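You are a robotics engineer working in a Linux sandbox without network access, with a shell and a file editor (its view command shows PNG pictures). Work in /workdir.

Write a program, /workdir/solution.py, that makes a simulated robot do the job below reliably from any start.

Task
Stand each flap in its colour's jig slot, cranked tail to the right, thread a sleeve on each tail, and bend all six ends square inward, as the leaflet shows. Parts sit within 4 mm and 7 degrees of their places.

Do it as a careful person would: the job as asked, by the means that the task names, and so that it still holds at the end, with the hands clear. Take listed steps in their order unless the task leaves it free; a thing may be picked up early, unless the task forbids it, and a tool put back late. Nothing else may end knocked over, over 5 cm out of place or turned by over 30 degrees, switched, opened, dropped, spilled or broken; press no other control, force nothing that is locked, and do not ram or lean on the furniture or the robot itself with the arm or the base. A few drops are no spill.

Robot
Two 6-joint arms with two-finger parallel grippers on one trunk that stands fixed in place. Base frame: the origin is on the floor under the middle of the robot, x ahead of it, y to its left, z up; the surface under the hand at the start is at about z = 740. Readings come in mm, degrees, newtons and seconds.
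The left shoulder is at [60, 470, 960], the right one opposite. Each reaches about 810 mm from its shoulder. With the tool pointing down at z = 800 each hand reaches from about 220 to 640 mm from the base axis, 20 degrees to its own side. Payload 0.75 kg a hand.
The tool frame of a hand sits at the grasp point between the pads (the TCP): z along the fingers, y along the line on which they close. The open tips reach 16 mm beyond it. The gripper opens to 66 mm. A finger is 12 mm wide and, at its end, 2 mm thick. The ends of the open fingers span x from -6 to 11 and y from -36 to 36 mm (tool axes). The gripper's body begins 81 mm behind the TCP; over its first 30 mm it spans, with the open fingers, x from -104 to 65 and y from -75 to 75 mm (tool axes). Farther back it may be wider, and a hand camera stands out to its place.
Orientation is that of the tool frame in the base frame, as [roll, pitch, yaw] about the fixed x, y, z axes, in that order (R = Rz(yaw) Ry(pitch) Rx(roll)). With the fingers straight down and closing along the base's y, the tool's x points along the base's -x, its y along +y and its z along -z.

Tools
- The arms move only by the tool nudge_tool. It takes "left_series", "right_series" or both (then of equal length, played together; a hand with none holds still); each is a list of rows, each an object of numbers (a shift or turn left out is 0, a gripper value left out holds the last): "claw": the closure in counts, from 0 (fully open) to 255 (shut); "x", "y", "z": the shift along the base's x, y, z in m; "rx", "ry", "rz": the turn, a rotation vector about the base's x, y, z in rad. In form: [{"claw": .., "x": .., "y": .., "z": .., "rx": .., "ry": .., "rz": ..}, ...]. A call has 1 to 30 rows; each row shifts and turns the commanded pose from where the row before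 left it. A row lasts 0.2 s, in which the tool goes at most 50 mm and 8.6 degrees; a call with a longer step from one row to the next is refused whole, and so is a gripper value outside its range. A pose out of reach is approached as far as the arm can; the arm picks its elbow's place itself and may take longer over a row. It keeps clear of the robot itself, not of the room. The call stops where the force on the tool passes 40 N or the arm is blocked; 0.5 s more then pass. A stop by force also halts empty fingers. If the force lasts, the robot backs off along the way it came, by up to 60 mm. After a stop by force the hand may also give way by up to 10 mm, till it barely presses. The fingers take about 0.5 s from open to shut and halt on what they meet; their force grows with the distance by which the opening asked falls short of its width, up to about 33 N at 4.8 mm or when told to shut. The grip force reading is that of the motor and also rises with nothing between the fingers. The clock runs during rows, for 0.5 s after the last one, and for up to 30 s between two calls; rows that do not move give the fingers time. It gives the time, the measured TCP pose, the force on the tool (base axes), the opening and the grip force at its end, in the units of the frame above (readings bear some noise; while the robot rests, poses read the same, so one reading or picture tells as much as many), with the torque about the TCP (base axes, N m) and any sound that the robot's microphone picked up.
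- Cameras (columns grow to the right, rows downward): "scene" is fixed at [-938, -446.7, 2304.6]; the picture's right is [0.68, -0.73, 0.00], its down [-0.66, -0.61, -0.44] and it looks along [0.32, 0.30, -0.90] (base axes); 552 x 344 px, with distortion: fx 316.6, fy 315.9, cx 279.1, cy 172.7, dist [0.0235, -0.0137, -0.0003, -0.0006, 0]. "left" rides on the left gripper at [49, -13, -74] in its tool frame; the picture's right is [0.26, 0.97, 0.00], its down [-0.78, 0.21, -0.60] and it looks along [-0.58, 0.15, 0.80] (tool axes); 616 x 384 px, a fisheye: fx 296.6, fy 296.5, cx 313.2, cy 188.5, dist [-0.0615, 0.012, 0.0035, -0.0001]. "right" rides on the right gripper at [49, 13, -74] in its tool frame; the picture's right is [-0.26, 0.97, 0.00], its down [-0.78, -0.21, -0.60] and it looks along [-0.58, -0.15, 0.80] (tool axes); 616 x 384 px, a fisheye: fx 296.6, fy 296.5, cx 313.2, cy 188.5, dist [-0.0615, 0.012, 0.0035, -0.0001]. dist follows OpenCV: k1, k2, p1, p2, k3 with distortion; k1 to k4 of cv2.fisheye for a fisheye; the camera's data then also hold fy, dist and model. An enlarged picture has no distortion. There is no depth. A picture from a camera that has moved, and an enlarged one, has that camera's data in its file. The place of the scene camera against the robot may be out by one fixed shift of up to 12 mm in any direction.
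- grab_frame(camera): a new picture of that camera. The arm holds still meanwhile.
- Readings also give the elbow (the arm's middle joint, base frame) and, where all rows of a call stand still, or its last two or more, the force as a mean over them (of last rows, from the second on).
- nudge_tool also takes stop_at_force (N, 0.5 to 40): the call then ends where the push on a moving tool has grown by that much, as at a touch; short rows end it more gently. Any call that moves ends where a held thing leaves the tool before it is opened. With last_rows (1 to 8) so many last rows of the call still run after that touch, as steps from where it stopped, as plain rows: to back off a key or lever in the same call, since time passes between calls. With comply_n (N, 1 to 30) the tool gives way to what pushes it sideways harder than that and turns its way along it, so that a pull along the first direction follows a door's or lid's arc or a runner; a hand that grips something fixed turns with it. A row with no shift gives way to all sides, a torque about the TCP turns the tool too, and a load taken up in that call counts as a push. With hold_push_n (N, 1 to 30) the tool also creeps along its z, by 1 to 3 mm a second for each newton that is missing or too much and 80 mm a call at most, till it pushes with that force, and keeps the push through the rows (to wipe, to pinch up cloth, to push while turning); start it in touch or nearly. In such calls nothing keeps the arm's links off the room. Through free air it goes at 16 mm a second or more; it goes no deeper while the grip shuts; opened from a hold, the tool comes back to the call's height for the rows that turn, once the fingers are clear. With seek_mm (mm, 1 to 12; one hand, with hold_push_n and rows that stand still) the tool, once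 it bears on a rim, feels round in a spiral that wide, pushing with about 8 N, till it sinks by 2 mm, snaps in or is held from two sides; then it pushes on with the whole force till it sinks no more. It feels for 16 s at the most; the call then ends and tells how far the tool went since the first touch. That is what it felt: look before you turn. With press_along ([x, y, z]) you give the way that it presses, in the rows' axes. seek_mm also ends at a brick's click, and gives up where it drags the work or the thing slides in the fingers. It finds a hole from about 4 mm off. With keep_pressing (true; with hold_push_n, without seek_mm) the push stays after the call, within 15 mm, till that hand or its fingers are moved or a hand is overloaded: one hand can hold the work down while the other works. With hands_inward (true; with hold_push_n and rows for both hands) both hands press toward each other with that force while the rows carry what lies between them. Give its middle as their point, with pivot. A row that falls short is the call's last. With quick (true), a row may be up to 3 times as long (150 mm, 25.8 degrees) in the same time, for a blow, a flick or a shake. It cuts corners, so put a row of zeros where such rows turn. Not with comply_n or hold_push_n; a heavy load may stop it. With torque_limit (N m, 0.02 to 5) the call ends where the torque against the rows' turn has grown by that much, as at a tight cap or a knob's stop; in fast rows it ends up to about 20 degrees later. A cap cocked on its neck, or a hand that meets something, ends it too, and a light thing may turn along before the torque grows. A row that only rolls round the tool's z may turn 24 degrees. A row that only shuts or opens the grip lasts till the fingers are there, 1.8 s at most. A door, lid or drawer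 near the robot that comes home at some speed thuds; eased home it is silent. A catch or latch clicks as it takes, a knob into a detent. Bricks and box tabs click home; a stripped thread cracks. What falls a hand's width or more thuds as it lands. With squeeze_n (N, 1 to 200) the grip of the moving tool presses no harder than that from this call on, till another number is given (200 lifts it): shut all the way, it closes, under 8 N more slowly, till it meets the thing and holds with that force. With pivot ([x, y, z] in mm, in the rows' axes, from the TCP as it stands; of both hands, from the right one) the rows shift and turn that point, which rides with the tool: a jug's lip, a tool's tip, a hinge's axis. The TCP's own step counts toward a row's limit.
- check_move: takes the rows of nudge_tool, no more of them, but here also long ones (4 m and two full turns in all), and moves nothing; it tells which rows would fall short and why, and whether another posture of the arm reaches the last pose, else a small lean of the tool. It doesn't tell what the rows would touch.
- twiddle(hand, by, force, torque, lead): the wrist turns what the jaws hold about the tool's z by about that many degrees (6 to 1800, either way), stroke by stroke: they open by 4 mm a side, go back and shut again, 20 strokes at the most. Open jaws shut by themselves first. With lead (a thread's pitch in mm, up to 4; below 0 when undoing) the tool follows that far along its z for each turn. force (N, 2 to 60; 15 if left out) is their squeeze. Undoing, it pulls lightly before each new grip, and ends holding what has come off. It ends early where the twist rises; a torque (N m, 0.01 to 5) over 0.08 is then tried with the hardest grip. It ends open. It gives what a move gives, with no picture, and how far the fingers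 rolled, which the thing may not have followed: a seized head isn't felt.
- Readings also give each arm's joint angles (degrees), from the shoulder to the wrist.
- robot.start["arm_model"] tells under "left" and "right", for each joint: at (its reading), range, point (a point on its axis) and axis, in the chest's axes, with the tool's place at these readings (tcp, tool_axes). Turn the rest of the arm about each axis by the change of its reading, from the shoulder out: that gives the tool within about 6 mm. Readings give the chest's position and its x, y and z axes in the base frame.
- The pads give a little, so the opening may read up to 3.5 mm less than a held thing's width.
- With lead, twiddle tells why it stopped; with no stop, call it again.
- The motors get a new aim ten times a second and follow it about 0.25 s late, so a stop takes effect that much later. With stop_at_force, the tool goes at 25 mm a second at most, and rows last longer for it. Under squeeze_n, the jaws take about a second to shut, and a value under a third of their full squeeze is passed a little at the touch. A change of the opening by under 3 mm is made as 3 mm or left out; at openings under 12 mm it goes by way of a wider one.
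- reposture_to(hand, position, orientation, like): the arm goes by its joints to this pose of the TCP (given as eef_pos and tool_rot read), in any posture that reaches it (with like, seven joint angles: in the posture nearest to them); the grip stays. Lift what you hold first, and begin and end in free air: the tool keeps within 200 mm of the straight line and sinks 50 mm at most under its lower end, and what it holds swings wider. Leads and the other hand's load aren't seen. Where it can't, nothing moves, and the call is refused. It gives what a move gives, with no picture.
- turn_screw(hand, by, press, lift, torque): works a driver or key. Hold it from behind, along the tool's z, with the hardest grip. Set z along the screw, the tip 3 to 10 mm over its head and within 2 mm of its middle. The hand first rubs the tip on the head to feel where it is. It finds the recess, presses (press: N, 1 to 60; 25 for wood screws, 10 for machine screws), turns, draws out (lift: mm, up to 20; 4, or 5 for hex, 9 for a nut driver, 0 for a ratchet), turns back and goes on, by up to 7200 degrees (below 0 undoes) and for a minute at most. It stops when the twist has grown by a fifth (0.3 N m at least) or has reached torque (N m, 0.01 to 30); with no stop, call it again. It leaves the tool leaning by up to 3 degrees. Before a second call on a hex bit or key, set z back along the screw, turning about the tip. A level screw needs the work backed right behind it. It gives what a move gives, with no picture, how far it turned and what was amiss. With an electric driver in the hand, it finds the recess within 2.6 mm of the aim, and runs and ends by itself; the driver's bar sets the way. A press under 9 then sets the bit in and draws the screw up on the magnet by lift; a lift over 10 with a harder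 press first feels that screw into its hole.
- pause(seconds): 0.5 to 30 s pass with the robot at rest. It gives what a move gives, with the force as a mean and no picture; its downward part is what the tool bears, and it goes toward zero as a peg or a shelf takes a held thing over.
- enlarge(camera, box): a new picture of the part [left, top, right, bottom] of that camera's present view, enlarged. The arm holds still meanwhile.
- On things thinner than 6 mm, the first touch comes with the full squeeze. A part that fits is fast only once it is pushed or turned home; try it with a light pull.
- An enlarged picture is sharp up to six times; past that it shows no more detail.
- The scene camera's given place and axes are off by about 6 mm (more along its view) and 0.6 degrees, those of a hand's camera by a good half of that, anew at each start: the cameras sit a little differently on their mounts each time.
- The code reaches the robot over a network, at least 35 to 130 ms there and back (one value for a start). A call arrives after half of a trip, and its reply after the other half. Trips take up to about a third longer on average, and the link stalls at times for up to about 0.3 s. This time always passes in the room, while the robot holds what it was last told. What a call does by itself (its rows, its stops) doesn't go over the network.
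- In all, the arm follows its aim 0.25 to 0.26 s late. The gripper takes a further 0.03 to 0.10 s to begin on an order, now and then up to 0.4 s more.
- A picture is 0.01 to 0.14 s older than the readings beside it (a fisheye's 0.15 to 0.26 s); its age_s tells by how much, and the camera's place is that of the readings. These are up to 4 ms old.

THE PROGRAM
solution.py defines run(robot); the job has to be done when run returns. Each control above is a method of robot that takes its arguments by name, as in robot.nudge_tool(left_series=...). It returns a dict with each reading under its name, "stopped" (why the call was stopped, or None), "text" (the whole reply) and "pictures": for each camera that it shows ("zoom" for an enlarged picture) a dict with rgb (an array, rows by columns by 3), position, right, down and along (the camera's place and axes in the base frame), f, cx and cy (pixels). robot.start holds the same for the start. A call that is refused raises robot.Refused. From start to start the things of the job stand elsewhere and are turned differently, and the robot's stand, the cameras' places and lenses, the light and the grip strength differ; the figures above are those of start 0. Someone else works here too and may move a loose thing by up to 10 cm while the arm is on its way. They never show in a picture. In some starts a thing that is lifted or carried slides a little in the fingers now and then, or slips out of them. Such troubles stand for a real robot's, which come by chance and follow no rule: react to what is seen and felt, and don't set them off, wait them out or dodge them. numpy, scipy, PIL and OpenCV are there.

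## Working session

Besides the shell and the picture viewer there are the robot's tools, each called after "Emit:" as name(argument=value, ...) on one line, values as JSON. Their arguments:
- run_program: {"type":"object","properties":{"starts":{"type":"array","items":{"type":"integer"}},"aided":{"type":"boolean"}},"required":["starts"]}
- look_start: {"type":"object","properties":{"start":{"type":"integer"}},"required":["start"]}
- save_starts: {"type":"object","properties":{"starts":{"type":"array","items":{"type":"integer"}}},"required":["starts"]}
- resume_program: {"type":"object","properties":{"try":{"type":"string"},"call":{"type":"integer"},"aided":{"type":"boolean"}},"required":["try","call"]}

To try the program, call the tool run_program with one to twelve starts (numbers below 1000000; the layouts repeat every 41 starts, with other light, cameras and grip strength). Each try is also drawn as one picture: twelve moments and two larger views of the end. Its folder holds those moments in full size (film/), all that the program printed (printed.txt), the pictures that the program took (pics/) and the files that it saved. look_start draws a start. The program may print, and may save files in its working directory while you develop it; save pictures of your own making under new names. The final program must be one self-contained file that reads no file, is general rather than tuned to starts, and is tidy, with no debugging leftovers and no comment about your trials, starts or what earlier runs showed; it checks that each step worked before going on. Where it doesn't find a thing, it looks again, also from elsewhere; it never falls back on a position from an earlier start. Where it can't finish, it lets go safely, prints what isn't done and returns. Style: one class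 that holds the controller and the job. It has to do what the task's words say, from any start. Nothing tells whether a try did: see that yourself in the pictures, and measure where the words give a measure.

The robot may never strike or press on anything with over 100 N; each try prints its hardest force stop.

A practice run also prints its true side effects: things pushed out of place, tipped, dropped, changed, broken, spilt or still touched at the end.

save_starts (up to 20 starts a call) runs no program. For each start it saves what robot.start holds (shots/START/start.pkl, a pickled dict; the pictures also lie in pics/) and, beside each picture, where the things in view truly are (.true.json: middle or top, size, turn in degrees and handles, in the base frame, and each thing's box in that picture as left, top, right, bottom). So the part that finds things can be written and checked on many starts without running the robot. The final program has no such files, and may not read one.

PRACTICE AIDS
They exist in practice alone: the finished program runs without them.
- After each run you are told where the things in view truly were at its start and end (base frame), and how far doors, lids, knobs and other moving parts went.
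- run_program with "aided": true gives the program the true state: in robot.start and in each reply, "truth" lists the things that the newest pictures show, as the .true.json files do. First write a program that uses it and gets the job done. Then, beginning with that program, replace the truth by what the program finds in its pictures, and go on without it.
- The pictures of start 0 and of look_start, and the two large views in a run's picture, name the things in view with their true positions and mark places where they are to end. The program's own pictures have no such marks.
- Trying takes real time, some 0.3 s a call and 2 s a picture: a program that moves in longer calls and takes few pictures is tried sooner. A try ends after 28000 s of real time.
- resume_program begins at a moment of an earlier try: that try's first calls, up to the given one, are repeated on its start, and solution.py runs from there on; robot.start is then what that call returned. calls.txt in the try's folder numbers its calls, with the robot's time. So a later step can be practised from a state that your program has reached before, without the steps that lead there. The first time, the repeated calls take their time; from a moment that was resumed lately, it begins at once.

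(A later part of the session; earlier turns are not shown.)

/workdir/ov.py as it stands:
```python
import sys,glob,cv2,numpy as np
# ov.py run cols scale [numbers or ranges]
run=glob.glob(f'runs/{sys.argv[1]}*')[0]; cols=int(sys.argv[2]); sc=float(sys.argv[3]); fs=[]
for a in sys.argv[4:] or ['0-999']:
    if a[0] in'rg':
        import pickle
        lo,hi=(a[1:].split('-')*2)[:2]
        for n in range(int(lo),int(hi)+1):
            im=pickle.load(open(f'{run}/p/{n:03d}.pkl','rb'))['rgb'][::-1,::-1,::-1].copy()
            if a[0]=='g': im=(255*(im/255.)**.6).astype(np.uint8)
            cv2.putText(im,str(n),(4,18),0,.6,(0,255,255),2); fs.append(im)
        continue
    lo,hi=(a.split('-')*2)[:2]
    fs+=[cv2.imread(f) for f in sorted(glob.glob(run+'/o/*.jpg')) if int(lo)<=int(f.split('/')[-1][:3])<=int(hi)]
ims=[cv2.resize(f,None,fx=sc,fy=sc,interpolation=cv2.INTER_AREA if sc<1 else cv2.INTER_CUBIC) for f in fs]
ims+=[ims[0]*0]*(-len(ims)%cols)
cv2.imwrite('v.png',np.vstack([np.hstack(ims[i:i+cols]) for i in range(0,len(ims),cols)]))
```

Emit:
run_program(starts=[47,48,49,50,51,53,54,55,56,57,58,60])

```text
start 47: the program ran to its end; ended at 132 s after 96 calls; force stops 0; side effects: none; picture: runs/025_start47/film.png
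truly, at the start (base frame, mm): green leaf flap middle [485.0, 138.0, 820.0], turned 0.0 degrees; barrel sleeve middle [480.0, -460.0, 775.0], turned -90.0 degrees; white leaf flap middle [485.0, 73.0, 820.0], turned 0.0 degrees; barrel sleeve middle [480.0, -520.0, 775.0], turned -90.0 degrees; black leaf flap middle [485.0, 203.0, 820.0], turned 0.0 degrees; barrel sleeve middle [480.0, -580.0, 775.0], turned -90.0 degrees; white flap leg end middle [440.0, 76.0, 880.0], turned to 0.0 degrees (shut -110.0, open 110.0); green flap tail end middle [530.0, 141.0, 898.0], turned to 0.0 degrees (shut -110.0, open 110.0); flap work board middle [480.0, -190.0, 760.0], turned -90.0 degrees; flap jig middle [510.0, -190.0, 781.0], turned -90.0 degrees
truly, at the end (base frame, mm): green leaf flap middle [485.0, 133.0, 820.0], turned 0.0 degrees; barrel sleeve middle [480.0, -460.0, 775.0], turned -90.0 degrees; white leaf flap middle [485.0, 73.0, 820.0], turned 0.0 degrees; barrel sleeve middle [480.0, -520.0, 775.0], turned -90.0 degrees; black leaf flap middle [485.0, 203.0, 820.0], turned 0.0 degrees; barrel sleeve middle [480.0, -580.0, 775.0], turned -90.0 degrees; green flap leg end middle [440.0, 132.0, 880.0], turned to -0.0 degrees (shut -110.0, open 110.0); green flap tail end middle [530.0, 132.0, 898.0], turned to 0.0 degrees (shut -110.0, open 110.0); white flap leg end middle [440.0, 76.0, 880.0], turned to 0.0 degrees (shut -110.0, open 110.0); flap jig middle [510.0, -190.0, 781.0], turned -90.0 degrees; flap work board middle [480.0, -190.0, 760.0], turned -90.0 degrees
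truly, parts that move: white flap leg end turns from -110 (shut) to 110 (open) degrees: 0 at the start, 0 to 0 on the way, 0 at the end; green flap tail end turns from -110 (shut) to 110 (open) degrees: 0 at the start, 0 to 0 on the way, 0 at the end; black flap leg end turns from -110 (shut) to 110 (open) degrees: -0 at the start, -0 to -0 on the way, -0 at the end; green flap leg end turns from -110 (shut) to 110 (open) degrees: -0 at the start, -0 to -0 on the way, -0 at the end; black flap tail end turns from -110 (shut) to 110 (open) degrees: 0 at the start, 0 to 0 on the way, 0 at the end; white flap tail end turns from -110 (shut) to 110 (open) degrees: -0 at the start, -0 to -0 on the way, -0 at the end
TROUBLE c52 p25 stand_flap>pick_flap: a flap is not where it was
TROUBLE c62 p29 stand_flap>pick_flap: a flap is not where it was
TROUBLE c72 p33 stand_flap>pick_flap: a flap is not where it was
TROUBLE c82 p37 stand_flap>pick_flap: a flap is not where it was
TROUBLE c92 p41 stand_flap>pick_flap: a flap is not where it was
FAILED stood0 a flap is not where it was

start 48: the program ran to its end; ended at 566 s after 387 calls; force stops 0; side effects: none; picture: runs/025_start48/film.png
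truly, at the start (base frame, mm): green leaf flap middle [435.0, 88.0, 820.0], turned 0.0 degrees; barrel sleeve middle [430.0, -510.0, 775.0], turned -90.0 degrees; white leaf flap middle [435.0, 23.0, 820.0], turned 0.0 degrees; barrel sleeve middle [430.0, -570.0, 775.0], turned -90.0 degrees; black leaf flap middle [435.0, 153.0, 820.0], turned 0.0 degrees; barrel sleeve middle [430.0, -630.0, 775.0], turned -90.0 degrees; black flap leg end middle [390.0, 155.0, 880.0], turned to -0.0 degrees (shut -110.0, open 110.0); green flap leg end middle [390.0, 90.0, 880.0], turned to -0.0 degrees (shut -110.0, open 110.0); white flap leg end middle [390.0, 25.0, 880.0], turned to 0.0 degrees (shut -110.0, open 110.0); green flap tail end middle [480.0, 91.0, 898.0], turned to 0.0 degrees (shut -110.0, open 110.0); flap jig middle [460.0, -240.0, 781.0], turned -90.0 degrees; flap work board middle [430.0, -240.0, 760.0], turned -90.0 degrees
truly, at the end (base frame, mm): green leaf flap middle [458.0, -115.0, 836.0], turned -90.0 degrees; barrel sleeve middle [457.0, -160.0, 872.0], turned -120.0 degrees; white leaf flap middle [462.0, -244.0, 836.0], turned -90.0 degrees; barrel sleeve middle [464.0, -289.0, 872.0], turned -125.0 degrees; black leaf flap middle [458.0, -374.0, 836.0], turned -90.0 degrees; barrel sleeve middle [456.0, -419.0, 872.0], turned -134.0 degrees; black flap tail end middle [454.0, -403.0, 898.0], turned to 90.7 degrees (shut -110.0, open 110.0); white flap tail end middle [466.0, -273.0, 898.0], turned to 89.8 degrees (shut -110.0, open 110.0); black flap leg end middle [455.0, -345.0, 880.0], turned to 90.9 degrees (shut -110.0, open 110.0); white flap leg end middle [465.0, -215.0, 880.0], turned to 91.0 degrees (shut -110.0, open 110.0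); green flap tail end middle [455.0, -144.0, 899.0], turned to 87.7 degrees (shut -110.0, open 110.0); green flap leg end middle [456.0, -86.0, 880.0], turned to 91.3 degrees (shut -110.0, open 110.0); flap jig middle [460.0, -240.0, 781.0], turned -90.0 degrees; flap work board middle [430.0, -240.0, 760.0], turned -90.0 degrees
truly, parts that move: black flap leg end turns from -110 (shut) to 110 (open) degrees: -0 at the start, -0 to 90.9 on the way, 90.9 at the end; green flap leg end turns from -110 (shut) to 110 (open) degrees: -0 at the start, -0 to 91.3 on the way, 91.3 at the end; white flap leg end turns from -110 (shut) to 110 (open) degrees: 0 at the start, 0 to 91 on the way, 91 at the end; green flap tail end turns from -110 (shut) to 110 (open) degrees: 0 at the start, 0 to 87.7 on the way, 87.7 at the end; black flap tail end turns from -110 (shut) to 110 (open) degrees: 0 at the start, 0 to 90.7 on the way, 90.7 at the end; white flap tail end turns from -110 (shut) to 110 (open) degrees: -0 at the start, -0 to 89.8 on the way, 89.8 at the end

start 49: the program ran to its end; ended at 564 s after 395 calls; force stops 0; side effects: none; picture: runs/025_start49/film.png
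truly, at the start (base frame, mm): green leaf flap middle [435.0, 88.0, 820.0], turned 0.0 degrees; barrel sleeve middle [430.0, -510.0, 775.0], turned -90.0 degrees; white leaf flap middle [435.0, 23.0, 820.0], turned 0.0 degrees; barrel sleeve middle [430.0, -570.0, 775.0], turned -90.0 degrees; black leaf flap middle [435.0, 153.0, 820.0], turned 0.0 degrees; barrel sleeve middle [430.0, -630.0, 775.0], turned -90.0 degrees; green flap leg end middle [390.0, 90.0, 880.0], turned to -0.0 degrees (shut -110.0, open 110.0); black flap leg end middle [390.0, 155.0, 880.0], turned to -0.0 degrees (shut -110.0, open 110.0); white flap tail end middle [480.0, 26.0, 898.0], turned to -0.0 degrees (shut -110.0, open 110.0); flap jig middle [460.0, -240.0, 781.0], turned -90.0 degrees; flap work board middle [430.0, -240.0, 760.0], turned -90.0 degrees; flap batch leaflet middle [716.0, -164.0, 873.0], turned -92.0 degrees
truly, at the end (base frame, mm): green leaf flap middle [458.0, -114.0, 836.0], turned -90.0 degrees; barrel sleeve middle [456.0, -159.0, 872.0], turned -120.0 degrees; white leaf flap middle [462.0, -244.0, 836.0], turned -90.0 degrees; barrel sleeve middle [464.0, -289.0, 872.0], turned -124.0 degrees; black leaf flap middle [459.0, -375.0, 836.0], turned -90.0 degrees; barrel sleeve middle [459.0, -420.0, 872.0], turned -129.0 degrees; black flap tail end middle [459.0, -404.0, 898.0], turned to 90.9 degrees (shut -110.0, open 110.0); black flap leg end middle [459.0, -346.0, 879.0], turned to 92.1 degrees (shut -110.0, open 110.0); green flap tail end middle [455.0, -143.0, 898.0], turned to 90.6 degrees (shut -110.0, open 110.0); green flap leg end middle [456.0, -85.0, 880.0], turned to 91.1 degrees (shut -110.0, open 110.0); flap jig middle [460.0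, -240.0, 781.0], turned -90.0 degrees; flap work board middle [430.0, -240.0, 760.0], turned -90.0 degrees
truly, parts that move: green flap leg end turns from -110 (shut) to 110 (open) degrees: -0 at the start, -0 to 91.1 on the way, 91.1 at the end; black flap leg end turns from -110 (shut) to 110 (open) degrees: -0 at the start, -0 to 92.1 on the way, 92.1 at the end; white flap tail end turns from -110 (shut) to 110 (open) degrees: -0 at the start, -0 to 90.4 on the way, 90.4 at the end; black flap tail end turns from -110 (shut) to 110 (open) degrees: 0 at the start, 0 to 90.9 on the way, 90.9 at the end; green flap tail end turns from -110 (shut) to 110 (open) degrees: 0 at the start, 0 to 90.6 on the way, 90.6 at the end; white flap leg end turns from -110 (shut) to 110 (open) degrees: 0 at the start, 0 to 91.6 on the way, 91.6 at the end
TROUBLE c377 p151 bend_end>move: a place is out of reach of the right arm
TROUBLE c380 p151 bend_end>move: a place is out of reach of the right arm
TROUBLE c383 p151 bend_end>move: a place is out of reach of the right arm
TROUBLE c386 p151 bend_end>move: a place is out of reach of the right arm
TROUBLE c389 p151 bend_end>move: a place is out of reach of the right arm
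FAILED bent20 a place is out of reach of the right arm

start 50: the program ran to its end; ended at 560 s after 396 calls; force stops 0; side effects: none; picture: runs/025_start50/film.png
truly, at the start (base frame, mm): green leaf flap middle [435.0, 138.0, 820.0], turned 0.0 degrees; barrel sleeve middle [430.0, -460.0, 775.0], turned -90.0 degrees; white leaf flap middle [435.0, 73.0, 820.0], turned 0.0 degrees; barrel sleeve middle [430.0, -520.0, 775.0], turned -90.0 degrees; black leaf flap middle [435.0, 203.0, 820.0], turned 0.0 degrees; barrel sleeve middle [430.0, -580.0, 775.0], turned -90.0 degrees; white flap leg end middle [390.0, 75.0, 880.0], turned to 0.0 degrees (shut -110.0, open 110.0); green flap leg end middle [390.0, 140.0, 880.0], turned to -0.0 degrees (shut -110.0, open 110.0); black flap leg end middle [390.0, 205.0, 880.0], turned to -0.0 degrees (shut -110.0, open 110.0); flap jig middle [460.0, -190.0, 781.0], turned -90.0 degrees; flap work board middle [430.0, -190.0, 760.0], turned -90.0 degrees
truly, at the end (base frame, mm): green leaf flap middle [458.0, -64.0, 836.0], turned -90.0 degrees; barrel sleeve middle [456.0, -109.0, 872.0], turned -122.0 degrees; white leaf flap middle [458.0, -194.0, 836.0], turned -90.0 degrees; barrel sleeve middle [457.0, -239.0, 872.0], turned -128.0 degrees; black leaf flap middle [462.0, -324.0, 836.0], turned -90.0 degrees; barrel sleeve middle [464.0, -369.0, 872.0], turned -131.0 degrees; black flap tail end middle [466.0, -353.0, 898.0], turned to 89.0 degrees (shut -110.0, open 110.0); black flap leg end middle [465.0, -295.0, 880.0], turned to 89.9 degrees (shut -110.0, open 110.0); white flap tail end middle [456.0, -223.0, 898.0], turned to 89.4 degrees (shut -110.0, open 110.0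); white flap leg end middle [456.0, -165.0, 880.0], turned to 91.2 degrees (shut -110.0, open 110.0); green flap tail end middle [455.0, -93.0, 898.0], turned to 87.7 degrees (shut -110.0, open 110.0); flap jig middle [460.0, -190.0, 781.0], turned -90.0 degrees; flap work board middle [430.0, -190.0, 760.0], turned -90.0 degrees; green flap leg end middle [456.0, -35.0, 880.0], turned to 89.3 degrees (shut -110.0, open 110.0)
truly, parts that move: white flap leg end turns from -110 (shut) to 110 (open) degrees: 0 at the start, 0 to 91.2 on the way, 91.2 at the end; green flap leg end turns from -110 (shut) to 110 (open) degrees: -0 at the start, -0 to 89.3 on the way, 89.3 at the end; black flap leg end turns from -110 (shut) to 110 (open) degrees: -0 at the start, -0 to 89.9 on the way, 89.9 at the end; black flap tail end turns from -110 (shut) to 110 (open) degrees: 0 at the start, 0 to 89 on the way, 89 at the end; green flap tail end turns from -110 (shut) to 110 (open) degrees: 0 at the start, 0 to 87.7 on the way, 87.7 at the end; white flap tail end turns from -110 (shut) to 110 (open) degrees: -0 at the start, -0 to 89.4 on the way, 89.4 at the end

start 51: the program ran to its end; ended at 601 s after 402 calls; force stops 0; side effects: none; picture: runs/025_start51/film.png
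truly, at the start (base frame, mm): green leaf flap middle [435.0, 88.0, 820.0], turned 0.0 degrees; barrel sleeve middle [430.0, -510.0, 775.0], turned -90.0 degrees; white leaf flap middle [435.0, 23.0, 820.0], turned 0.0 degrees; barrel sleeve middle [430.0, -570.0, 775.0], turned -90.0 degrees; black leaf flap middle [435.0, 153.0, 820.0], turned 0.0 degrees; barrel sleeve middle [430.0, -630.0, 775.0], turned -90.0 degrees; white flap leg end middle [390.0, 26.0, 880.0], turned to 0.0 degrees (shut -110.0, open 110.0); black flap leg end middle [390.0, 156.0, 880.0], turned to -0.0 degrees (shut -110.0, open 110.0); green flap leg end middle [390.0, 91.0, 880.0], turned to -0.0 degrees (shut -110.0, open 110.0); flap jig middle [460.0, -240.0, 781.0], turned -90.0 degrees; flap work board middle [430.0, -240.0, 760.0], turned -90.0 degrees
truly, at the end (base frame, mm): green leaf flap middle [463.0, -114.0, 836.0], turned -90.0 degrees; barrel sleeve middle [464.0, -159.0, 872.0], turned -123.0 degrees; white leaf flap middle [463.0, -244.0, 836.0], turned -90.0 degrees; barrel sleeve middle [465.0, -289.0, 872.0], turned -128.0 degrees; black leaf flap middle [459.0, -374.0, 836.0], turned -90.0 degrees; barrel sleeve middle [460.0, -419.0, 872.0], turned -157.0 degrees; black flap tail end middle [459.0, -403.0, 897.0], turned to 92.0 degrees (shut -110.0, open 110.0); black flap leg end middle [459.0, -345.0, 879.0], turned to 92.9 degrees (shut -110.0, open 110.0); white flap leg end middle [465.0, -215.0, 879.0], turned to 92.0 degrees (shut -110.0, open 110.0); green flap tail end middle [466.0, -143.0, 897.0], turned to 91.2 degrees (shut -110.0, open 110.0); flap jig middle [460.0, -240.0, 781.0], turned -90.0 degrees; green flap leg end middle [465.0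, -85.0, 880.0], turned to 91.0 degrees (shut -110.0, open 110.0); flap work board middle [430.0, -240.0, 760.0], turned -90.0 degrees
truly, parts that move: white flap leg end turns from -110 (shut) to 110 (open) degrees: 0 at the start, 0 to 92 on the way, 92 at the end; black flap leg end turns from -110 (shut) to 110 (open) degrees: -0 at the start, -0 to 92.9 on the way, 92.9 at the end; green flap leg end turns from -110 (shut) to 110 (open) degrees: -0 at the start, -0 to 91 on the way, 91 at the end; black flap tail end turns from -110 (shut) to 110 (open) degrees: 0 at the start, 0 to 92 on the way, 92 at the end; white flap tail end turns from -110 (shut) to 110 (open) degrees: -0 at the start, -0 to 90 on the way, 90 at the end; green flap tail end turns from -110 (shut) to 110 (open) degrees: 0 at the start, 0 to 91.2 on the way, 91.2 at the end
TROUBLE c384 p153 bend_end>move: a place is out of reach of the right arm
TROUBLE c387 p153 bend_end>move: a place is out of reach of the right arm
TROUBLE c390 p153 bend_end>move: a place is out of reach of the right arm
TROUBLE c393 p153 bend_end>move: a place is out of reach of the right arm
TROUBLE c396 p153 bend_end>move: a place is out of reach of the right arm
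FAILED bent20 a place is out of reach of the right arm

start 53: the program ran to its end; ended at 575 s after 400 calls; force stops 0; side effects: none; picture: runs/025_start53/film.png
truly, at the start (base frame, mm): green leaf flap middle [435.0, 88.0, 820.0], turned 0.0 degrees; barrel sleeve middle [430.0, -510.0, 775.0], turned -90.0 degrees; white leaf flap middle [435.0, 23.0, 820.0], turned 0.0 degrees; barrel sleeve middle [430.0, -570.0, 775.0], turned -90.0 degrees; black leaf flap middle [435.0, 153.0, 820.0], turned 0.0 degrees; barrel sleeve middle [430.0, -630.0, 775.0], turned -90.0 degrees; black flap leg end middle [390.0, 155.0, 880.0], turned to -0.0 degrees (shut -110.0, open 110.0); green flap leg end middle [390.0, 90.0, 880.0], turned to -0.0 degrees (shut -110.0, open 110.0); white flap leg end middle [390.0, 25.0, 880.0], turned to 0.0 degrees (shut -110.0, open 110.0); black flap tail end middle [480.0, 156.0, 898.0], turned to 0.0 degrees (shut -110.0, open 110.0); green flap tail end middle [480.0, 91.0, 898.0], turned to 0.0 degrees (shut -110.0, open 110.0); flap jig middle [460.0, -240.0, 781.0], turned -90.0 degrees; flap work board middle [430.0, -240.0, 760.0], turned -90.0 degrees; flap batch leaflet middle [776.0, -260.0, 873.0], turned -106.0 degrees
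truly, at the end (base frame, mm): green leaf flap middle [462.0, -115.0, 836.0], turned -90.0 degrees; barrel sleeve middle [465.0, -160.0, 872.0], turned -117.0 degrees; white leaf flap middle [462.0, -245.0, 837.0], turned -90.0 degrees; barrel sleeve middle [464.0, -291.0, 871.0], turned -129.0 degrees; black leaf flap middle [458.0, -375.0, 836.0], turned -90.0 degrees; barrel sleeve middle [456.0, -419.0, 872.0], turned -132.0 degrees; black flap tail end middle [454.0, -404.0, 897.0], turned to 92.3 degrees (shut -110.0, open 110.0); white flap tail end middle [466.0, -276.0, 897.0], turned to 91.1 degrees (shut -110.0, open 110.0); black flap leg end middle [455.0, -346.0, 879.0], turned to 92.1 degrees (shut -110.0, open 110.0); white flap leg end middle [465.0, -218.0, 881.0], turned to 91.0 degrees (shut -110.0, open 110.0); green flap tail end middle [466.0, -144.0, 898.0], turned to 89.3 degrees (shut -110.0, open 110.0); flap jig middle [460.0, -240.0, 781.0], turned -90.0 degrees; green flap leg end middle [465.0, -86.0, 880.0], turned to 91.0 degrees (shut -110.0, open 110.0); flap work board middle [430.0, -240.0, 760.0], turned -90.0 degrees
truly, parts that move: black flap leg end turns from -110 (shut) to 110 (open) degrees: -0 at the start, -0 to 92.1 on the way, 92.1 at the end; green flap leg end turns from -110 (shut) to 110 (open) degrees: -0 at the start, -0 to 91 on the way, 91 at the end; white flap leg end turns from -110 (shut) to 110 (open) degrees: 0 at the start, 0 to 91 on the way, 91 at the end; black flap tail end turns from -110 (shut) to 110 (open) degrees: 0 at the start, 0 to 92.3 on the way, 92.3 at the end; green flap tail end turns from -110 (shut) to 110 (open) degrees: 0 at the start, 0 to 89.3 on the way, 89.3 at the end;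 white flap tail end turns from -110 (shut) to 110 (open) degrees: -0 at the start, -0 to 91.1 on the way, 91.1 at the end

start 54: the program ran to its end; ended at 561 s after 389 calls; force stops 0; side effects: none; picture: runs/025_start54/film.png
truly, at the start (base frame, mm): green leaf flap middle [485.0, 138.0, 820.0], turned 0.0 degrees; white leaf flap middle [485.0, 73.0, 820.0], turned 0.0 degrees; black leaf flap middle [485.0, 203.0, 820.0], turned 0.0 degrees; green flap tail end middle [530.0, 141.0, 898.0], turned to 0.0 degrees (shut -110.0, open 110.0); green cloth middle [693.0, -812.0, 759.0], its own corners [[791.0, -892.0, 741.0], [701.0, -753.0, 744.0], [735.0, -721.0, 758.0], [561.0, -914.0, 741.0]], 31% lying open
truly, at the end (base frame, mm): green leaf flap middle [512.0, -65.0, 836.0], turned -90.0 degrees; barrel sleeve middle [514.0, -110.0, 872.0], turned -126.0 degrees; white leaf flap middle [509.0, -195.0, 836.0], turned -90.0 degrees; barrel sleeve middle [508.0, -240.0, 872.0], turned -132.0 degrees; black leaf flap middle [512.0, -324.0, 836.0], turned -90.0 degrees; barrel sleeve middle [512.0, -369.0, 872.0], turned -136.0 degrees; black flap tail end middle [513.0, -353.0, 898.0], turned to 91.2 degrees (shut -110.0, open 110.0); black flap leg end middle [513.0, -295.0, 880.0], turned to 91.3 degrees (shut -110.0, open 110.0); white flap tail end middle [508.0, -224.0, 898.0], turned to 90.6 degrees (shut -110.0, open 110.0); white flap leg end middle [508.0, -166.0, 880.0], turned to 90.2 degrees (shut -110.0, open 110.0); green flap tail end middle [516.0, -94.0, 898.0], turned to 89.2 degrees (shut -110.0, open 110.0); flap jig middle [510.0, -190.0, 781.0], turned -90.0 degrees; flap work board middle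 [480.0, -190.0, 760.0], turned -90.0 degrees
truly, parts that move: green flap tail end turns from -110 (shut) to 110 (open) degrees: 0 at the start, 0 to 89.2 on the way, 89.2 at the end; black flap leg end turns from -110 (shut) to 110 (open) degrees: -0 at the start, -0 to 91.3 on the way, 91.3 at the end; black flap tail end turns from -110 (shut) to 110 (open) degrees: 0 at the start, 0 to 91.2 on the way, 91.2 at the end; green flap leg end turns from -110 (shut) to 110 (open) degrees: -0 at the start, -0 to 89.6 on the way, 89.6 at the end; white flap leg end turns from -110 (shut) to 110 (open) degrees: 0 at the start, 0 to 90.2 on the way, 90.2 at the end; white flap tail end turns from -110 (shut) to 110 (open) degrees: -0 at the start, -0 to 90.6 on the way, 90.6 at the end

start 55: the program ran to its end; ended at 560 s after 395 calls; force stops 0; side effects: none; picture: runs/025_start55/film.png
truly, at the start (base frame, mm): green leaf flap middle [485.0, 138.0, 820.0], turned 0.0 degrees; white leaf flap middle [485.0, 73.0, 820.0], turned 0.0 degrees; barrel sleeve middle [480.0, -520.0, 775.0], turned -90.0 degrees; black leaf flap middle [485.0, 203.0, 820.0], turned 0.0 degrees; flap work board middle [480.0, -190.0, 760.0], turned -90.0 degrees; flap jig middle [510.0, -190.0, 781.0], turned -90.0 degrees; green flap tail end middle [530.0, 141.0, 898.0], turned to 0.0 degrees (shut -110.0, open 110.0)
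truly, at the end (base frame, mm): green leaf flap middle [511.0, -65.0, 837.0], turned -89.0 degrees; barrel sleeve middle [512.0, -111.0, 871.0], turned -118.0 degrees; white leaf flap middle [508.0, -195.0, 836.0], turned -90.0 degrees; barrel sleeve middle [506.0, -240.0, 872.0], turned -129.0 degrees; black leaf flap middle [512.0, -324.0, 836.0], turned -90.0 degrees; barrel sleeve middle [513.0, -369.0, 872.0], turned -136.0 degrees; black flap tail end middle [514.0, -353.0, 898.0], turned to 90.6 degrees (shut -110.0, open 110.0); black flap leg end middle [513.0, -295.0, 879.0], turned to 91.7 degrees (shut -110.0, open 110.0); white flap tail end middle [504.0, -224.0, 898.0], turned to 90.9 degrees (shut -110.0, open 110.0); white flap leg end middle [505.0, -166.0, 880.0], turned to 90.7 degrees (shut -110.0, open 110.0); flap jig middle [510.0, -190.0, 781.0], turned -90.0 degrees; flap work board middle [480.0, -190.0, 760.0], turned -90.0 degrees
truly, parts that move: green flap tail end turns from -110 (shut) to 110 (open) degrees: 0 at the start, 0 to 89.9 on the way, 89.9 at the end; black flap leg end turns from -110 (shut) to 110 (open) degrees: -0 at the start, -0 to 91.7 on the way, 91.7 at the end; green flap leg end turns from -110 (shut) to 110 (open) degrees: -0 at the start, -0 to 90.3 on the way, 90.3 at the end; black flap tail end turns from -110 (shut) to 110 (open) degrees: 0 at the start, 0 to 90.6 on the way, 90.6 at the end; white flap leg end turns from -110 (shut) to 110 (open) degrees: 0 at the start, 0 to 90.7 on the way, 90.7 at the end; white flap tail end turns from -110 (shut) to 110 (open) degrees: -0 at the start, -0 to 90.9 on the way, 90.9 at the end

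start 56: the program ran to its end; ended at 577 s after 391 calls; force stops 0; side effects: none; picture: runs/025_start56/film.png
truly, at the start (base frame, mm): green leaf flap middle [485.0, 188.0, 820.0], turned 0.0 degrees; white leaf flap middle [485.0, 123.0, 820.0], turned 0.0 degrees; black leaf flap middle [485.0, 253.0, 820.0], turned 0.0 degrees; barrel sleeve middle [480.0, -530.0, 775.0], turned -90.0 degrees; black flap leg end middle [440.0, 255.0, 880.0], turned to -0.0 degrees (shut -110.0, open 110.0); green flap leg end middle [440.0, 190.0, 880.0], turned to -0.0 degrees (shut -110.0, open 110.0); white flap leg end middle [440.0, 125.0, 880.0], turned to 0.0 degrees (shut -110.0, open 110.0); white flap tail end middle [530.0, 126.0, 898.0], turned to -0.0 degrees (shut -110.0, open 110.0); flap jig middle [510.0, -140.0, 781.0], turned -90.0 degrees; flap work board middle [480.0, -140.0, 760.0], turned -90.0 degrees
truly, at the end (base frame, mm): green leaf flap middle [508.0, -14.0, 836.0], turned -90.0 degrees; barrel sleeve middle [506.0, -59.0, 872.0], turned -130.0 degrees; white leaf flap middle [508.0, -145.0, 836.0], turned -90.0 degrees; barrel sleeve middle [507.0, -190.0, 872.0], turned -128.0 degrees; black leaf flap middle [512.0, -275.0, 836.0], turned -90.0 degrees; barrel sleeve middle [514.0, -320.0, 872.0], turned -135.0 degrees; black flap tail end middle [516.0, -304.0, 898.0], turned to 90.5 degrees (shut -110.0, open 110.0); black flap leg end middle [515.0, -246.0, 879.0], turned to 91.5 degrees (shut -110.0, open 110.0); white flap tail end middle [506.0, -174.0, 898.0], turned to 90.0 degrees (shut -110.0, open 110.0); white flap leg end middle [506.0, -116.0, 880.0], turned to 90.7 degrees (shut -110.0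, open 110.0); flap jig middle [510.0, -140.0, 781.0], turned -90.0 degrees; flap work board middle [480.0, -140.0, 760.0], turned -90.0 degrees; green flap leg end middle [506.0, 15.0, 880.0], turned to 90.1 degrees (shut -110.0, open 110.0)
truly, parts that move: black flap leg end turns from -110 (shut) to 110 (open) degrees: -0 at the start, -0 to 91.5 on the way, 91.5 at the end; green flap leg end turns from -110 (shut) to 110 (open) degrees: -0 at the start, -0 to 90.1 on the way, 90.1 at the end; white flap leg end turns from -110 (shut) to 110 (open) degrees: 0 at the start, 0 to 90.7 on the way, 90.7 at the end; white flap tail end turns from -110 (shut) to 110 (open) degrees: -0 at the start, -0 to 90 on the way, 90 at the end; black flap tail end turns from -110 (shut) to 110 (open) degrees: 0 at the start, 0 to 90.5 on the way, 90.5 at the end; green flap tail end turns from -110 (shut) to 110 (open) degrees: 0 at the start, 0 to 88.2 on the way, 88.2 at the end

start 57: the program ran to its end; ended at 585 s after 415 calls; force stops 0; side effects: none; picture: runs/025_start57/film.png
truly, at the start (base frame, mm): green leaf flap middle [435.0, 88.0, 820.0], turned 0.0 degrees; barrel sleeve middle [430.0, -510.0, 775.0], turned -90.0 degrees; white leaf flap middle [435.0, 23.0, 820.0], turned 0.0 degrees; barrel sleeve middle [430.0, -570.0, 775.0], turned -90.0 degrees; black leaf flap middle [435.0, 153.0, 820.0], turned 0.0 degrees; barrel sleeve middle [430.0, -630.0, 775.0], turned -90.0 degrees; black flap leg end middle [390.0, 155.0, 880.0], turned to -0.0 degrees (shut -110.0, open 110.0); green flap leg end middle [390.0, 90.0, 880.0], turned to -0.0 degrees (shut -110.0, open 110.0); white flap leg end middle [390.0, 25.0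, 880.0], turned to 0.0 degrees (shut -110.0, open 110.0); green flap tail end middle [480.0, 91.0, 898.0], turned to 0.0 degrees (shut -110.0, open 110.0); flap jig middle [460.0, -240.0, 781.0], turned -90.0 degrees; flap work board middle [430.0, -240.0, 760.0], turned -90.0 degrees
truly, at the end (base frame, mm): green leaf flap middle [462.0, -114.0, 836.0], turned -90.0 degrees; barrel sleeve middle [465.0, -159.0, 872.0], turned -119.0 degrees; white leaf flap middle [459.0, -244.0, 836.0], turned -90.0 degrees; barrel sleeve middle [459.0, -289.0, 872.0], turned -132.0 degrees; black leaf flap middle [462.0, -374.0, 836.0], turned -90.0 degrees; barrel sleeve middle [464.0, -419.0, 872.0], turned -128.0 degrees; white flap tail end middle [459.0, -273.0, 898.0], turned to 91.3 degrees (shut -110.0, open 110.0); black flap tail end middle [465.0, -403.0, 898.0], turned to 91.0 degrees (shut -110.0, open 110.0); black flap leg end middle [465.0, -345.0, 879.0], turned to 91.7 degrees (shut -110.0, open 110.0); white flap leg end middle [459.0, -215.0, 880.0], turned to 91.1 degrees (shut -110.0, open 110.0); green flap tail end middle [466.0, -143.0, 898.0], turned to 90.4 degrees (shut -110.0, open 110.0); flap jig middle [460.0, -240.0, 781.0], turned -90.0 degrees; green flap leg end middle [465.0, -85.0, 880.0], turned to 90.6 degrees (shut -110.0, open 110.0); flap work board middle [430.0, -240.0, 760.0], turned -90.0 degrees
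truly, parts that move: black flap leg end turns from -110 (shut) to 110 (open) degrees: -0 at the start, -0 to 91.7 on the way, 91.7 at the end; green flap leg end turns from -110 (shut) to 110 (open) degrees: -0 at the start, -0 to 90.6 on the way, 90.6 at the end; white flap leg end turns from -110 (shut) to 110 (open) degrees: 0 at the start, 0 to 91.1 on the way, 91.1 at the end; green flap tail end turns from -110 (shut) to 110 (open) degrees: 0 at the start, 0 to 90.4 on the way, 90.4 at the end; black flap tail end turns from -110 (shut) to 110 (open) degrees: 0 at the start, 0 to 91 on the way, 91 at the end; white flap tail end turns from -110 (shut) to 110 (open) degrees: -0 at the start, -0 to 91.3 on the way, 91.3 at the end
TROUBLE c397 p163 bend_end>move: a place is out of reach of the right arm
TROUBLE c400 p163 bend_end>move: a place is out of reach of the right arm
TROUBLE c403 p163 bend_end>move: a place is out of reach of the right arm
TROUBLE c406 p163 bend_end>move: a place is out of reach of the right arm
TROUBLE c409 p163 bend_end>move: a place is out of reach of the right arm
FAILED bent20 a place is out of reach of the right arm

start 58: the program ran to its end; ended at 550 s after 393 calls; force stops 0; side effects: none; picture: runs/025_start58/film.png
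truly, at the start (base frame, mm): green leaf flap middle [435.0, 138.0, 820.0], turned 0.0 degrees; barrel sleeve middle [430.0, -460.0, 775.0], turned -90.0 degrees; white leaf flap middle [435.0, 73.0, 820.0], turned 0.0 degrees; barrel sleeve middle [430.0, -520.0, 775.0], turned -90.0 degrees; black leaf flap middle [435.0, 203.0, 820.0], turned 0.0 degrees; barrel sleeve middle [430.0, -580.0, 775.0], turned -90.0 degrees; black flap leg end middle [390.0, 206.0, 880.0], turned to -0.0 degrees (shut -110.0, open 110.0); black flap tail end middle [480.0, 206.0, 898.0], turned to 0.0 degrees (shut -110.0, open 110.0); green flap leg end middle [390.0, 141.0, 880.0], turned to -0.0 degrees (shut -110.0, open 110.0); white flap leg end middle [390.0, 76.0, 880.0], turned to 0.0 degrees (shut -110.0, open 110.0); flap jig middle [460.0, -190.0, 781.0], turned -90.0 degrees; flap work board middle [430.0, -190.0, 760.0], turned -90.0 degrees
truly, at the end (base frame, mm): green leaf flap middle [458.0, -65.0, 836.0], turned -90.0 degrees; barrel sleeve middle [457.0, -110.0, 872.0], turned -119.0 degrees; white leaf flap middle [463.0, -194.0, 836.0], turned -90.0 degrees; barrel sleeve middle [465.0, -239.0, 872.0], turned -129.0 degrees; black leaf flap middle [462.0, -324.0, 836.0], turned -90.0 degrees; barrel sleeve middle [464.0, -369.0, 872.0], turned -134.0 degrees; black flap tail end middle [465.0, -353.0, 897.0], turned to 91.8 degrees (shut -110.0, open 110.0); black flap leg end middle [464.0, -295.0, 879.0], turned to 92.1 degrees (shut -110.0, open 110.0); white flap leg end middle [465.0, -165.0, 879.0], turned to 91.7 degrees (shut -110.0, open 110.0); green flap tail end middle [456.0, -94.0, 898.0], turned to 90.3 degrees (shut -110.0, open 110.0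); flap jig middle [460.0, -190.0, 781.0], turned -90.0 degrees; flap work board middle [430.0, -190.0, 760.0], turned -90.0 degrees; green flap leg end middle [457.0, -36.0, 880.0], turned to 91.4 degrees (shut -110.0, open 110.0)
truly, parts that move: black flap leg end turns from -110 (shut) to 110 (open) degrees: -0 at the start, -0 to 92.1 on the way, 92.1 at the end; black flap tail end turns from -110 (shut) to 110 (open) degrees: 0 at the start, 0 to 91.8 on the way, 91.8 at the end; green flap leg end turns from -110 (shut) to 110 (open) degrees: -0 at the start, -0 to 91.4 on the way, 91.4 at the end; white flap leg end turns from -110 (shut) to 110 (open) degrees: 0 at the start, 0 to 91.7 on the way, 91.7 at the end; green flap tail end turns from -110 (shut) to 110 (open) degrees: 0 at the start, 0 to 90.3 on the way, 90.3 at the end; white flap tail end turns from -110 (shut) to 110 (open) degrees: -0 at the start, -0 to 91 on the way, 91 at the end
TROUBLE c375 p151 bend_end>move: a place is out of reach of the right arm
TROUBLE c378 p151 bend_end>move: a place is out of reach of the right arm
TROUBLE c381 p151 bend_end>move: a place is out of reach of the right arm
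TROUBLE c384 p151 bend_end>move: a place is out of reach of the right arm
TROUBLE c387 p151 bend_end>move: a place is out of reach of the right arm
FAILED bent20 a place is out of reach of the right arm

start 60: the program ran to its end; ended at 586 s after 404 calls; force stops 0; side effects: none; picture: runs/025_start60/film.png
truly, at the start (base frame, mm): green leaf flap middle [485.0, 138.0, 820.0], turned 0.0 degrees; white leaf flap middle [485.0, 73.0, 820.0], turned 0.0 degrees; black leaf flap middle [485.0, 203.0, 820.0], turned 0.0 degrees; green flap leg end middle [440.0, 140.0, 880.0], turned to -0.0 degrees (shut -110.0, open 110.0); white flap leg end middle [440.0, 75.0, 880.0], turned to 0.0 degrees (shut -110.0, open 110.0); green flap tail end middle [530.0, 141.0, 898.0], turned to 0.0 degrees (shut -110.0, open 110.0); flap work board middle [480.0, -190.0, 760.0], turned -90.0 degrees; flap jig middle [510.0, -190.0, 781.0], turned -90.0 degrees
truly, at the end (base frame, mm): green leaf flap middle [512.0, -65.0, 836.0], turned -90.0 degrees; barrel sleeve middle [514.0, -109.0, 872.0], turned -130.0 degrees; white leaf flap middle [508.0, -195.0, 836.0], turned -90.0 degrees; barrel sleeve middle [508.0, -240.0, 872.0], turned -129.0 degrees; black leaf flap middle [512.0, -324.0, 836.0], turned -90.0 degrees; barrel sleeve middle [514.0, -369.0, 872.0], turned -136.0 degrees; black flap tail end middle [515.0, -353.0, 897.0], turned to 91.4 degrees (shut -110.0, open 110.0); black flap leg end middle [514.0, -295.0, 879.0], turned to 91.3 degrees (shut -110.0, open 110.0); white flap tail end middle [507.0, -224.0, 898.0], turned to 89.8 degrees (shut -110.0, open 110.0); white flap leg end middle [507.0, -166.0, 880.0],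 turned to 90.9 degrees (shut -110.0, open 110.0); green flap tail end middle [516.0, -94.0, 898.0], turned to 89.6 degrees (shut -110.0, open 110.0); flap jig middle [510.0, -190.0, 781.0], turned -90.0 degrees; flap work board middle [480.0, -190.0, 760.0], turned -90.0 degrees; green flap leg end middle [515.0, -36.0, 880.0], turned to 90.0 degrees (shut -110.0, open 110.0)
truly, parts that move: green flap leg end turns from -110 (shut) to 110 (open) degrees: -0 at the start, -0 to 90 on the way, 90 at the end; white flap leg end turns from -110 (shut) to 110 (open) degrees: 0 at the start, 0 to 90.9 on the way, 90.9 at the end; green flap tail end turns from -110 (shut) to 110 (open) degrees: 0 at the start, 0 to 89.6 on the way, 89.6 at the end; black flap leg end turns from -110 (shut) to 110 (open) degrees: -0 at the start, -0 to 91.3 on the way, 91.3 at the end; black flap tail end turns from -110 (shut) to 110 (open) degrees: 0 at the start, 0 to 91.4 on the way, 91.4 at the end; white flap tail end turns from -110 (shut) to 110 (open) degrees: -0 at the start, -0 to 89.8 on the way, 89.8 at the end
```

```bash
cd /workdir; grep -v "^  fit.*see_flap" runs/025_start47/log.txt | cut -c1-230 | sed -n 1,75p; python ov.py 025_start47 4 0.6 r22 r24 r26 r28
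```

```text
move c2 t3 left park at [ 331.1  330.  1051.2] err [ 1.1 -0.   1.2] q [ 30. -16. 106.  -5.  81.  31.] dq [-0.16  0.21 -0.44  0.08  0.27 -0.19] F [1.5, -0.7, 1.0] w 66.0
grip c3 left 66 -> 66.0 0.0 [0.5, 0.5, 1.0]
  fit p0 calibrate_mount<prepare share 0.97 n 138 chi 2 x [ 1.43 -0.96 -1.84 -0.03 -0.09 -0.27] sd [0.44 0.29 0.19 0.18 0.23 0.07] 0.0s
grip c5 left 30 -> 30.0 0.0 [0.2, 0.0, -0.3]
  fit p1 calibrate_mount<prepare share 0.96 n 123 chi 1 x [ 0.17 -0.04  0.17 -0.02 -0.12 -0.03] sd [0.29 0.2  0.16 0.13 0.17 0.06] 0.0s
grip c7 left 66 -> 66.0 0.0 [0.5, -0.7, 0.2]
move c9 t11 right park at [ 329.6 -331.8 1050.7] err [-0.4 -1.8  0.7] q [ 30. -16. 106.  -5.  81.  31.] dq [-0.18 -0.26  0.1  -0.11  0.11 -0.16] F [-2.4, -1.3, -1.0] w 66.0
grip c10 right 66 -> 66.0 0.0 [-1.0, -1.3, -0.3]
  fit p2 calibrate_mount<prepare share 0.95 n 135 chi 2 x [-3.99  0.66  1.41  0.03 -0.14  0.01] sd [0.41 0.29 0.16 0.19 0.23 0.08] 0.0s
grip c12 right 30 -> 30.0 0.0 [-0.3, -1.7, 0.0]
  fit p3 calibrate_mount<prepare share 0.98 n 121 chi 1 x [ 0.09 -0.05  0.17 -0.01 -0.08  0.  ] sd [0.25 0.21 0.14 0.13 0.15 0.06] 0.0s
grip c14 right 66 -> 66.0 0.2 [-2.1, -1.4, -0.9]
move c15 t18 right find_jig at [ 390.7 -251.3 1090.8] err [ 0.7 -1.3  0.8] q [37.  1. 80. -7. 89. 36.] dq [-0.27 -0.05 -0.11  0.14  0.09 -0.28] F [-0.5, -2.0, -2.3] w 66.0
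  fit p4 fit_furniture<find_jig share 0.90 n 1383 chi 14 x [ 39.61 -28.55 -22.98  -5.2   -4.11  -2.8 ] sd [0.78 1.04 0.48 0.15 0.08 0.05] 0.2s
  fit p4 fit_furniture<find_jig share 0.57 n 1451 chi 5 x [  9.86 -21.29 -21.34  -3.96  -0.97  -1.05] sd [1.62 1.75 0.96 0.25 0.18 0.1 ] 0.2s
  fit p4 fit_furniture<find_jig share 0.90 n 1365 chi 12 x [  8.94 -26.1  -22.73  -5.2   -4.1   -2.79] sd [0.79 1.03 0.48 0.14 0.08 0.05] 0.2s
  fit p4 fit_furniture<find_jig share 0.75 n 1070 chi 14 x [ 34.62 -30.41 -24.41  -5.27  -4.04  -2.75] sd [1.77 1.4  0.83 0.18 0.21 0.12] 0.3s
move c17 t24 right tour at [-148.4  -13.1  223.5] err [-0.   1.   0.6] q [ 40. -10. 116.   1.  44.  12.] dq [ 0.14  0.03 -0.12 -0.11  0.01  0.32] F [0.3, 2.6, 0.4] w 66.0
  fit p5 fit_furniture<orient share 0.91 n 995 chi 3 x [-1.01 -0.31  0.38 -0.18 -0.49 -0.18] sd [0.62 0.67 0.33 0.1  0.08 0.04] 0.1s
move c19 t28 right tour at [ -10.1 -205.7  205.1] err [-0.6 -0.9 -0.7] q [ -9.  17.  87.  42.  80. -98.] dq [-0.11 -0.06  0.21 -0.06 -0.06 -0.18] F [-2.4, 0.5, -1.7] w 66.0
  fit p6 fit_furniture<orient share 0.92 n 901 chi 8 x [-2.31  3.28 -1.75 -0.16  0.39  0.25] sd [0.41 0.51 0.43 0.06 0.04 0.09] 0.1s
move c21 t32 right tour at [ -67.5 -196.5  212.4] err [0.1 1.2 0.3] q [  5.  -1. 104.  15.  64. -34.] dq [ 0.16  0.02 -0.06  0.04 -0.02 -0.03] F [-1.4, 0.1, -1.0] w 66.0
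  fit p7 fit_furniture<orient share 0.88 n 772 chi 2 x [ 0.66 -0.09 -0.73 -0.29 -0.12 -0.04] sd [0.72 0.64 0.31 0.11 0.11 0.07] 0.1s
move c23 t36 right tour at [-101.  -172.2  221.1] err [ 0.9 -0.4  1.7] q [ 19.  -6. 108.  -4.  66.  46.] dq [-0.08 -0.1  -0.18 -0.06  0.02 -0.04] F [0.4, 0.2, -0.1] w 66.0
  fit p8 fit_furniture<orient share 0.90 n 737 chi 4 x [-1.07  0.15  0.03 -0.45  0.2   0.22] sd [0.62 0.61 0.29 0.1  0.09 0.06] 0.0s
move c25 t39 right label_colours at [-153.2   -8.5  253.6] err [ 0.3 -0.1 -0.4] q [45.  1. 94. -5. 75. 50.] dq [ 0.05 -0.01  0.11 -0.18 -0.13  0.18] F [-1.1, -1.5, -1.8] w 66.0
  fit p9 fit_furniture<orient share 0.93 n 1118 chi 5 x [ 0.52 -0.91  1.27  0.08 -0.23 -0.24] sd [0.61 0.7  0.32 0.11 0.08 0.04] 0.1s
move c28 t42 right park at [-187.  -123.4  280.7] err [-2.3  1.3  0.1] q [ 31. -16. 106.   1.  82.  33.] dq [ 0.57 -0.05 -0.   -0.18  0.36  0.7 ] F [-2.6, -0.4, -0.7] w 66.0
move c29 t45 left tour at [-179.8  382.5  248.1] err [-0.4  1.3 -1.1] q [ 46.  -8. 109.  -3.  50.   5.] dq [-0.18  0.01  0.09  0.24  0.23 -0.4 ] F [0.2, 1.0, -1.4] w 66.0
  fit p11 fit_furniture<orient share 0.44 n 1195 chi 5 x [-0.29 19.38 -7.95 -0.83 -1.3   1.36] sd [1.18 2.06 0.75 0.25 0.14 0.12] 0.2s
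move c31 t48 left tour at [-42.3 384.3 251.7] err [-1.   0.3 -0.3] q [ 23.  20.  80.  32.  66. -65.] dq [-0.07 -0.1   0.22  0.18  0.07  0.03] F [-1.3, 0.1, -2.2] w 66.0
  fit p12 fit_furniture<orient share 0.38 n 1319 chi 9 x [ 3.21 -3.31 -3.3  -2.42  0.58  0.56] sd [1.25 1.35 1.01 0.13 0.09 0.22] 0.1s
move c33 t51 left tour at [-113.3  443.6  228.8] err [ 0.2  1.2 -0.4] q [ 27.   1. 106.  15.  54. -34.] dq [-0.22 -0.09  0.21  0.17 -0.13 -0.47] F [-2.1, 2.4, -1.3] w 66.0
  fit p13 fit_furniture<orient share 0.45 n 616 chi 11 x [ 1.42 -2.28 -0.52  0.98  1.05  0.4 ] sd [1.48 1.55 0.76 0.21 0.2  0.19] 0.2s
move c35 t54 left tour at [-189.4  341.9  229.4] err [0.4 0.2 0.2] q [ 58.   5. 100. -20.  60.  55.] dq [-0.05 -0.02 -0.   -0.04 -0.02  0.1 ] F [-0.5, 1.6, -1.0] w 66.0
  fit p14 fit_furniture<orient share 0.35 n 856 chi 2 x [ 0.22 -0.4  -0.04 -0.17 -0.51  0.25] sd [1.27 1.56 1.02 0.26 0.17 0.14] 0.2s
move c37 t57 left tour at [-163.9  418.1  215.5] err [ 1.  -0.1  0.5] q [ 43. -10. 123. -12.  33.  21.] dq [ 0.03 -0.01  0.08 -0.48 -0.36  0.39] F [0.7, 0.3, -0.2] w 66.0
  fit p15 fit_furniture<orient share 0.38 n 1063 chi 2 x [ 0.86 -0.42 -0.44 -0.17 -0.5   0.27] sd [0.9  1.14 0.76 0.19 0.12 0.12] 0.1s
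  FLAP p16 flap_colour share 0.64 merit 0.48 n 163 moved [ 2.5  0.6  1.  -0.4  0.2  1.5] bends [ 0. -0.]
  FLAP p17 flap_colour share 0.54 merit 0.51 n 164 moved [ 3.4  1.6  0.4 -2.4  1.1  0.2] bends [0. 0.]
  FLAP p18 flap_colour None
move c42 t60 left flap_colour at [-130.2  511.8  218.8] err [ 0.6 -1.4  2.2] q [ 16. -12. 125.  28.  40. -46.] dq [ 0.05 -0.05 -0.24  0.36  0.11 -0.09] F [0.4, -0.1, 0.9] w 66.0
  fit p19 fit_furniture<orient share 0.37 n 633 chi 0 x [-0.57  0.46  0.65  0.19  0.01 -0.11] sd [1.01 1.3  0.91 0.2  0.13 0.16] 0.1s
  FLAP p20 flap_colour share 0.69 merit 0.54 n 175 moved [ 0.3  0.6 -0.5  0.3 -0.1 -0.9] bends [0.1 0. ]
CHECKPOINT prep call 44
grip c45 left 66 -> 66.0 0.0 [-0.6, 0.3, 0.0]
move c46 t64 left pick_flap at [-145.1  408.9  201.1] err [-0.1 -1.5 -2.6] q [ 42.  -5. 121. -11.  31.  20.] dq [ 0.3   0.37  0.12 -0.64 -0.38  0.72] F [1.6, -0.6, -0.1] w 66.0
  fit p21 fit_furniture<orient share 0.38 n 799 chi 2 x [ 0.29  0.97 -1.1   0.04 -0.31  0.09] sd [0.94 0.98 0.68 0.17 0.13 0.13] 0.0s
  FLAP p22 pick_flap share 0.50 merit 0.44 n 175 moved [ 1.4  1.5 -0.1 -2.6  4.5 -0.9] bends [ 0. -0.]
grip c49 left 34 -> 34.0 0.1 [-0.6, 0.0, -1.8]
move c50 t69 left pick_flap at [-86.9 327.6 106.5] err [ 0.2 -1.1  2.3] q [ 55.  25. 104. -59.  39.  96.] dq [ 0.12 -0.17 -0.05 -0.29  0.08  0.2 ] F [1.1, -0.3, -0.4] w 34.0
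  fit p23 fit_furniture<orient share 0.35 n 342 chi 26 x [-1.76 -9.06 -1.91  1.2  -2.27  0.12] sd [0.5  0.65 0.38 0.2  0.13 0.13] 0.1s
  FLAP p24 pick_flap None
TROUBLE c52 p25 stand_flap>pick_flap: a flap is not where it was
grip c53 left 34.0 -> 34.0 0.1 [1.4, -1.3, -0.4]
move c54 t73 left withdraw at [-117.6  329.2  140.7] err [0.5 0.8 1.7] q [ 58.  18. 107. -55.  42.  94.] dq [-0.23 -0.34  0.07  0.4  -0.23 -0.51] F [0.8, -1.8, 0.1] w 34.0
grip c55 left 66 -> 66.0 0.1 [-0.2, 0.8, -0.1]
move c56 t77 left pick_flap at [-145.   412.1  203.3] err [ 0.   1.7 -0.5] q [ 42.  -6. 121. -11.  31.  19.] dq [-0.18 -0.14  0.22 -0.01 -0.04 -0.26] F [0.1, 1.7, -1.3] w 66.0
  fit p25 fit_furniture<orient share 0.36 n 813 chi 1 x [-0.42  0.21 -0.57 -0.13 -0.25 -0.12] sd [0.96 1.15 0.74 0.19 0.13 0.14] 0.1s
  FLAP p26 pick_flap share 0.55 merit 0.45 n 175 moved [ 1.9  1.   0.1 -0.3  0.1 -0.7] bends [ 0. -0.]
grip c59 left 34 -> 34.0 0.0 [-0.9, 1.8, -0.9]
move c60 t82 left pick_flap at [-94.6 328.6 100.7] err [0.7 1.2 0.9] q [ 57.  26. 108. -69.  40. 108.] dq [-0.16 -0.22  0.26 -0.38 -0.17  0.27] F [0.0, 2.3, 0.0] w 34.0
  fit p27 fit_furniture<orient share 0.15 n 284 chi 0 x [ 0.49  0.79 -0.21  0.01 -0.05  0.17] sd [0.83 1.04 0.86 0.31 0.22 0.23] 0.1s
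  FLAP p28 pick_flap None
TROUBLE c62 p29 stand_flap>pick_flap: a flap is not where it was
grip c63 left 34.0 -> 34.0 0.2 [-1.1, 1.9, -0.8]
move c64 t86 left withdraw at [-127.3  328.2  132.3] err [ 0.7 -0.7  1.4] q [ 61.  19. 111. -65.  44. 106.] dq [ 0.06  0.01 -0.1  -0.41  0.13  0.26] F [0.5, -0.6, 0.1] w 34.0
grip c65 left 66 -> 66.0 0.0 [0.4, 0.1, -1.7]
move c66 t91 left pick_flap at [-145.1  410.1  203.7] err [-0.1 -0.4 -0. ] q [ 42.  -5. 121. -11.  31.  19.] dq [ 0.09  0.09 -0.15 -0.11  0.22  0.12] F [-0.5, 0.3, -1.1] w 66.0
  fit p29 fit_furniture<orient share 0.37 n 802 chi 1 x [ 0.4   0.5  -0.96 -0.   -0.21  0.14] sd [0.95 1.   0.71 0.18 0.13 0.14] 0.0s
  FLAP p30 pick_flap share 0.56 merit 0.53 n 172 moved [4.2 0.7 1.2 0.7 1.3 0.2] bends [ 0. -0.]
grip c69 left 34 -> 34.0 0.1 [-1.2, 0.0, -1.1]
move c70 t96 left pick_flap at [-90.1 325.2 102.8] err [ 0.7 -0.7  0.7] q [ 57.  26. 105. -65.  40. 104.] dq [ 0.02  0.06 -0.14 -0.24  0.05  0.07] F [-0.6, -0.7, 0.2] w 34.0
  fit p31 fit_furniture<orient share 0.32 n 356 chi 27 x [ -1.   -11.56  -5.62   1.36  -2.43  -0.47] sd [0.48 0.71 0.57 0.22 0.15 0.13] 0.1s
  FLAP p32 pick_flap None
```

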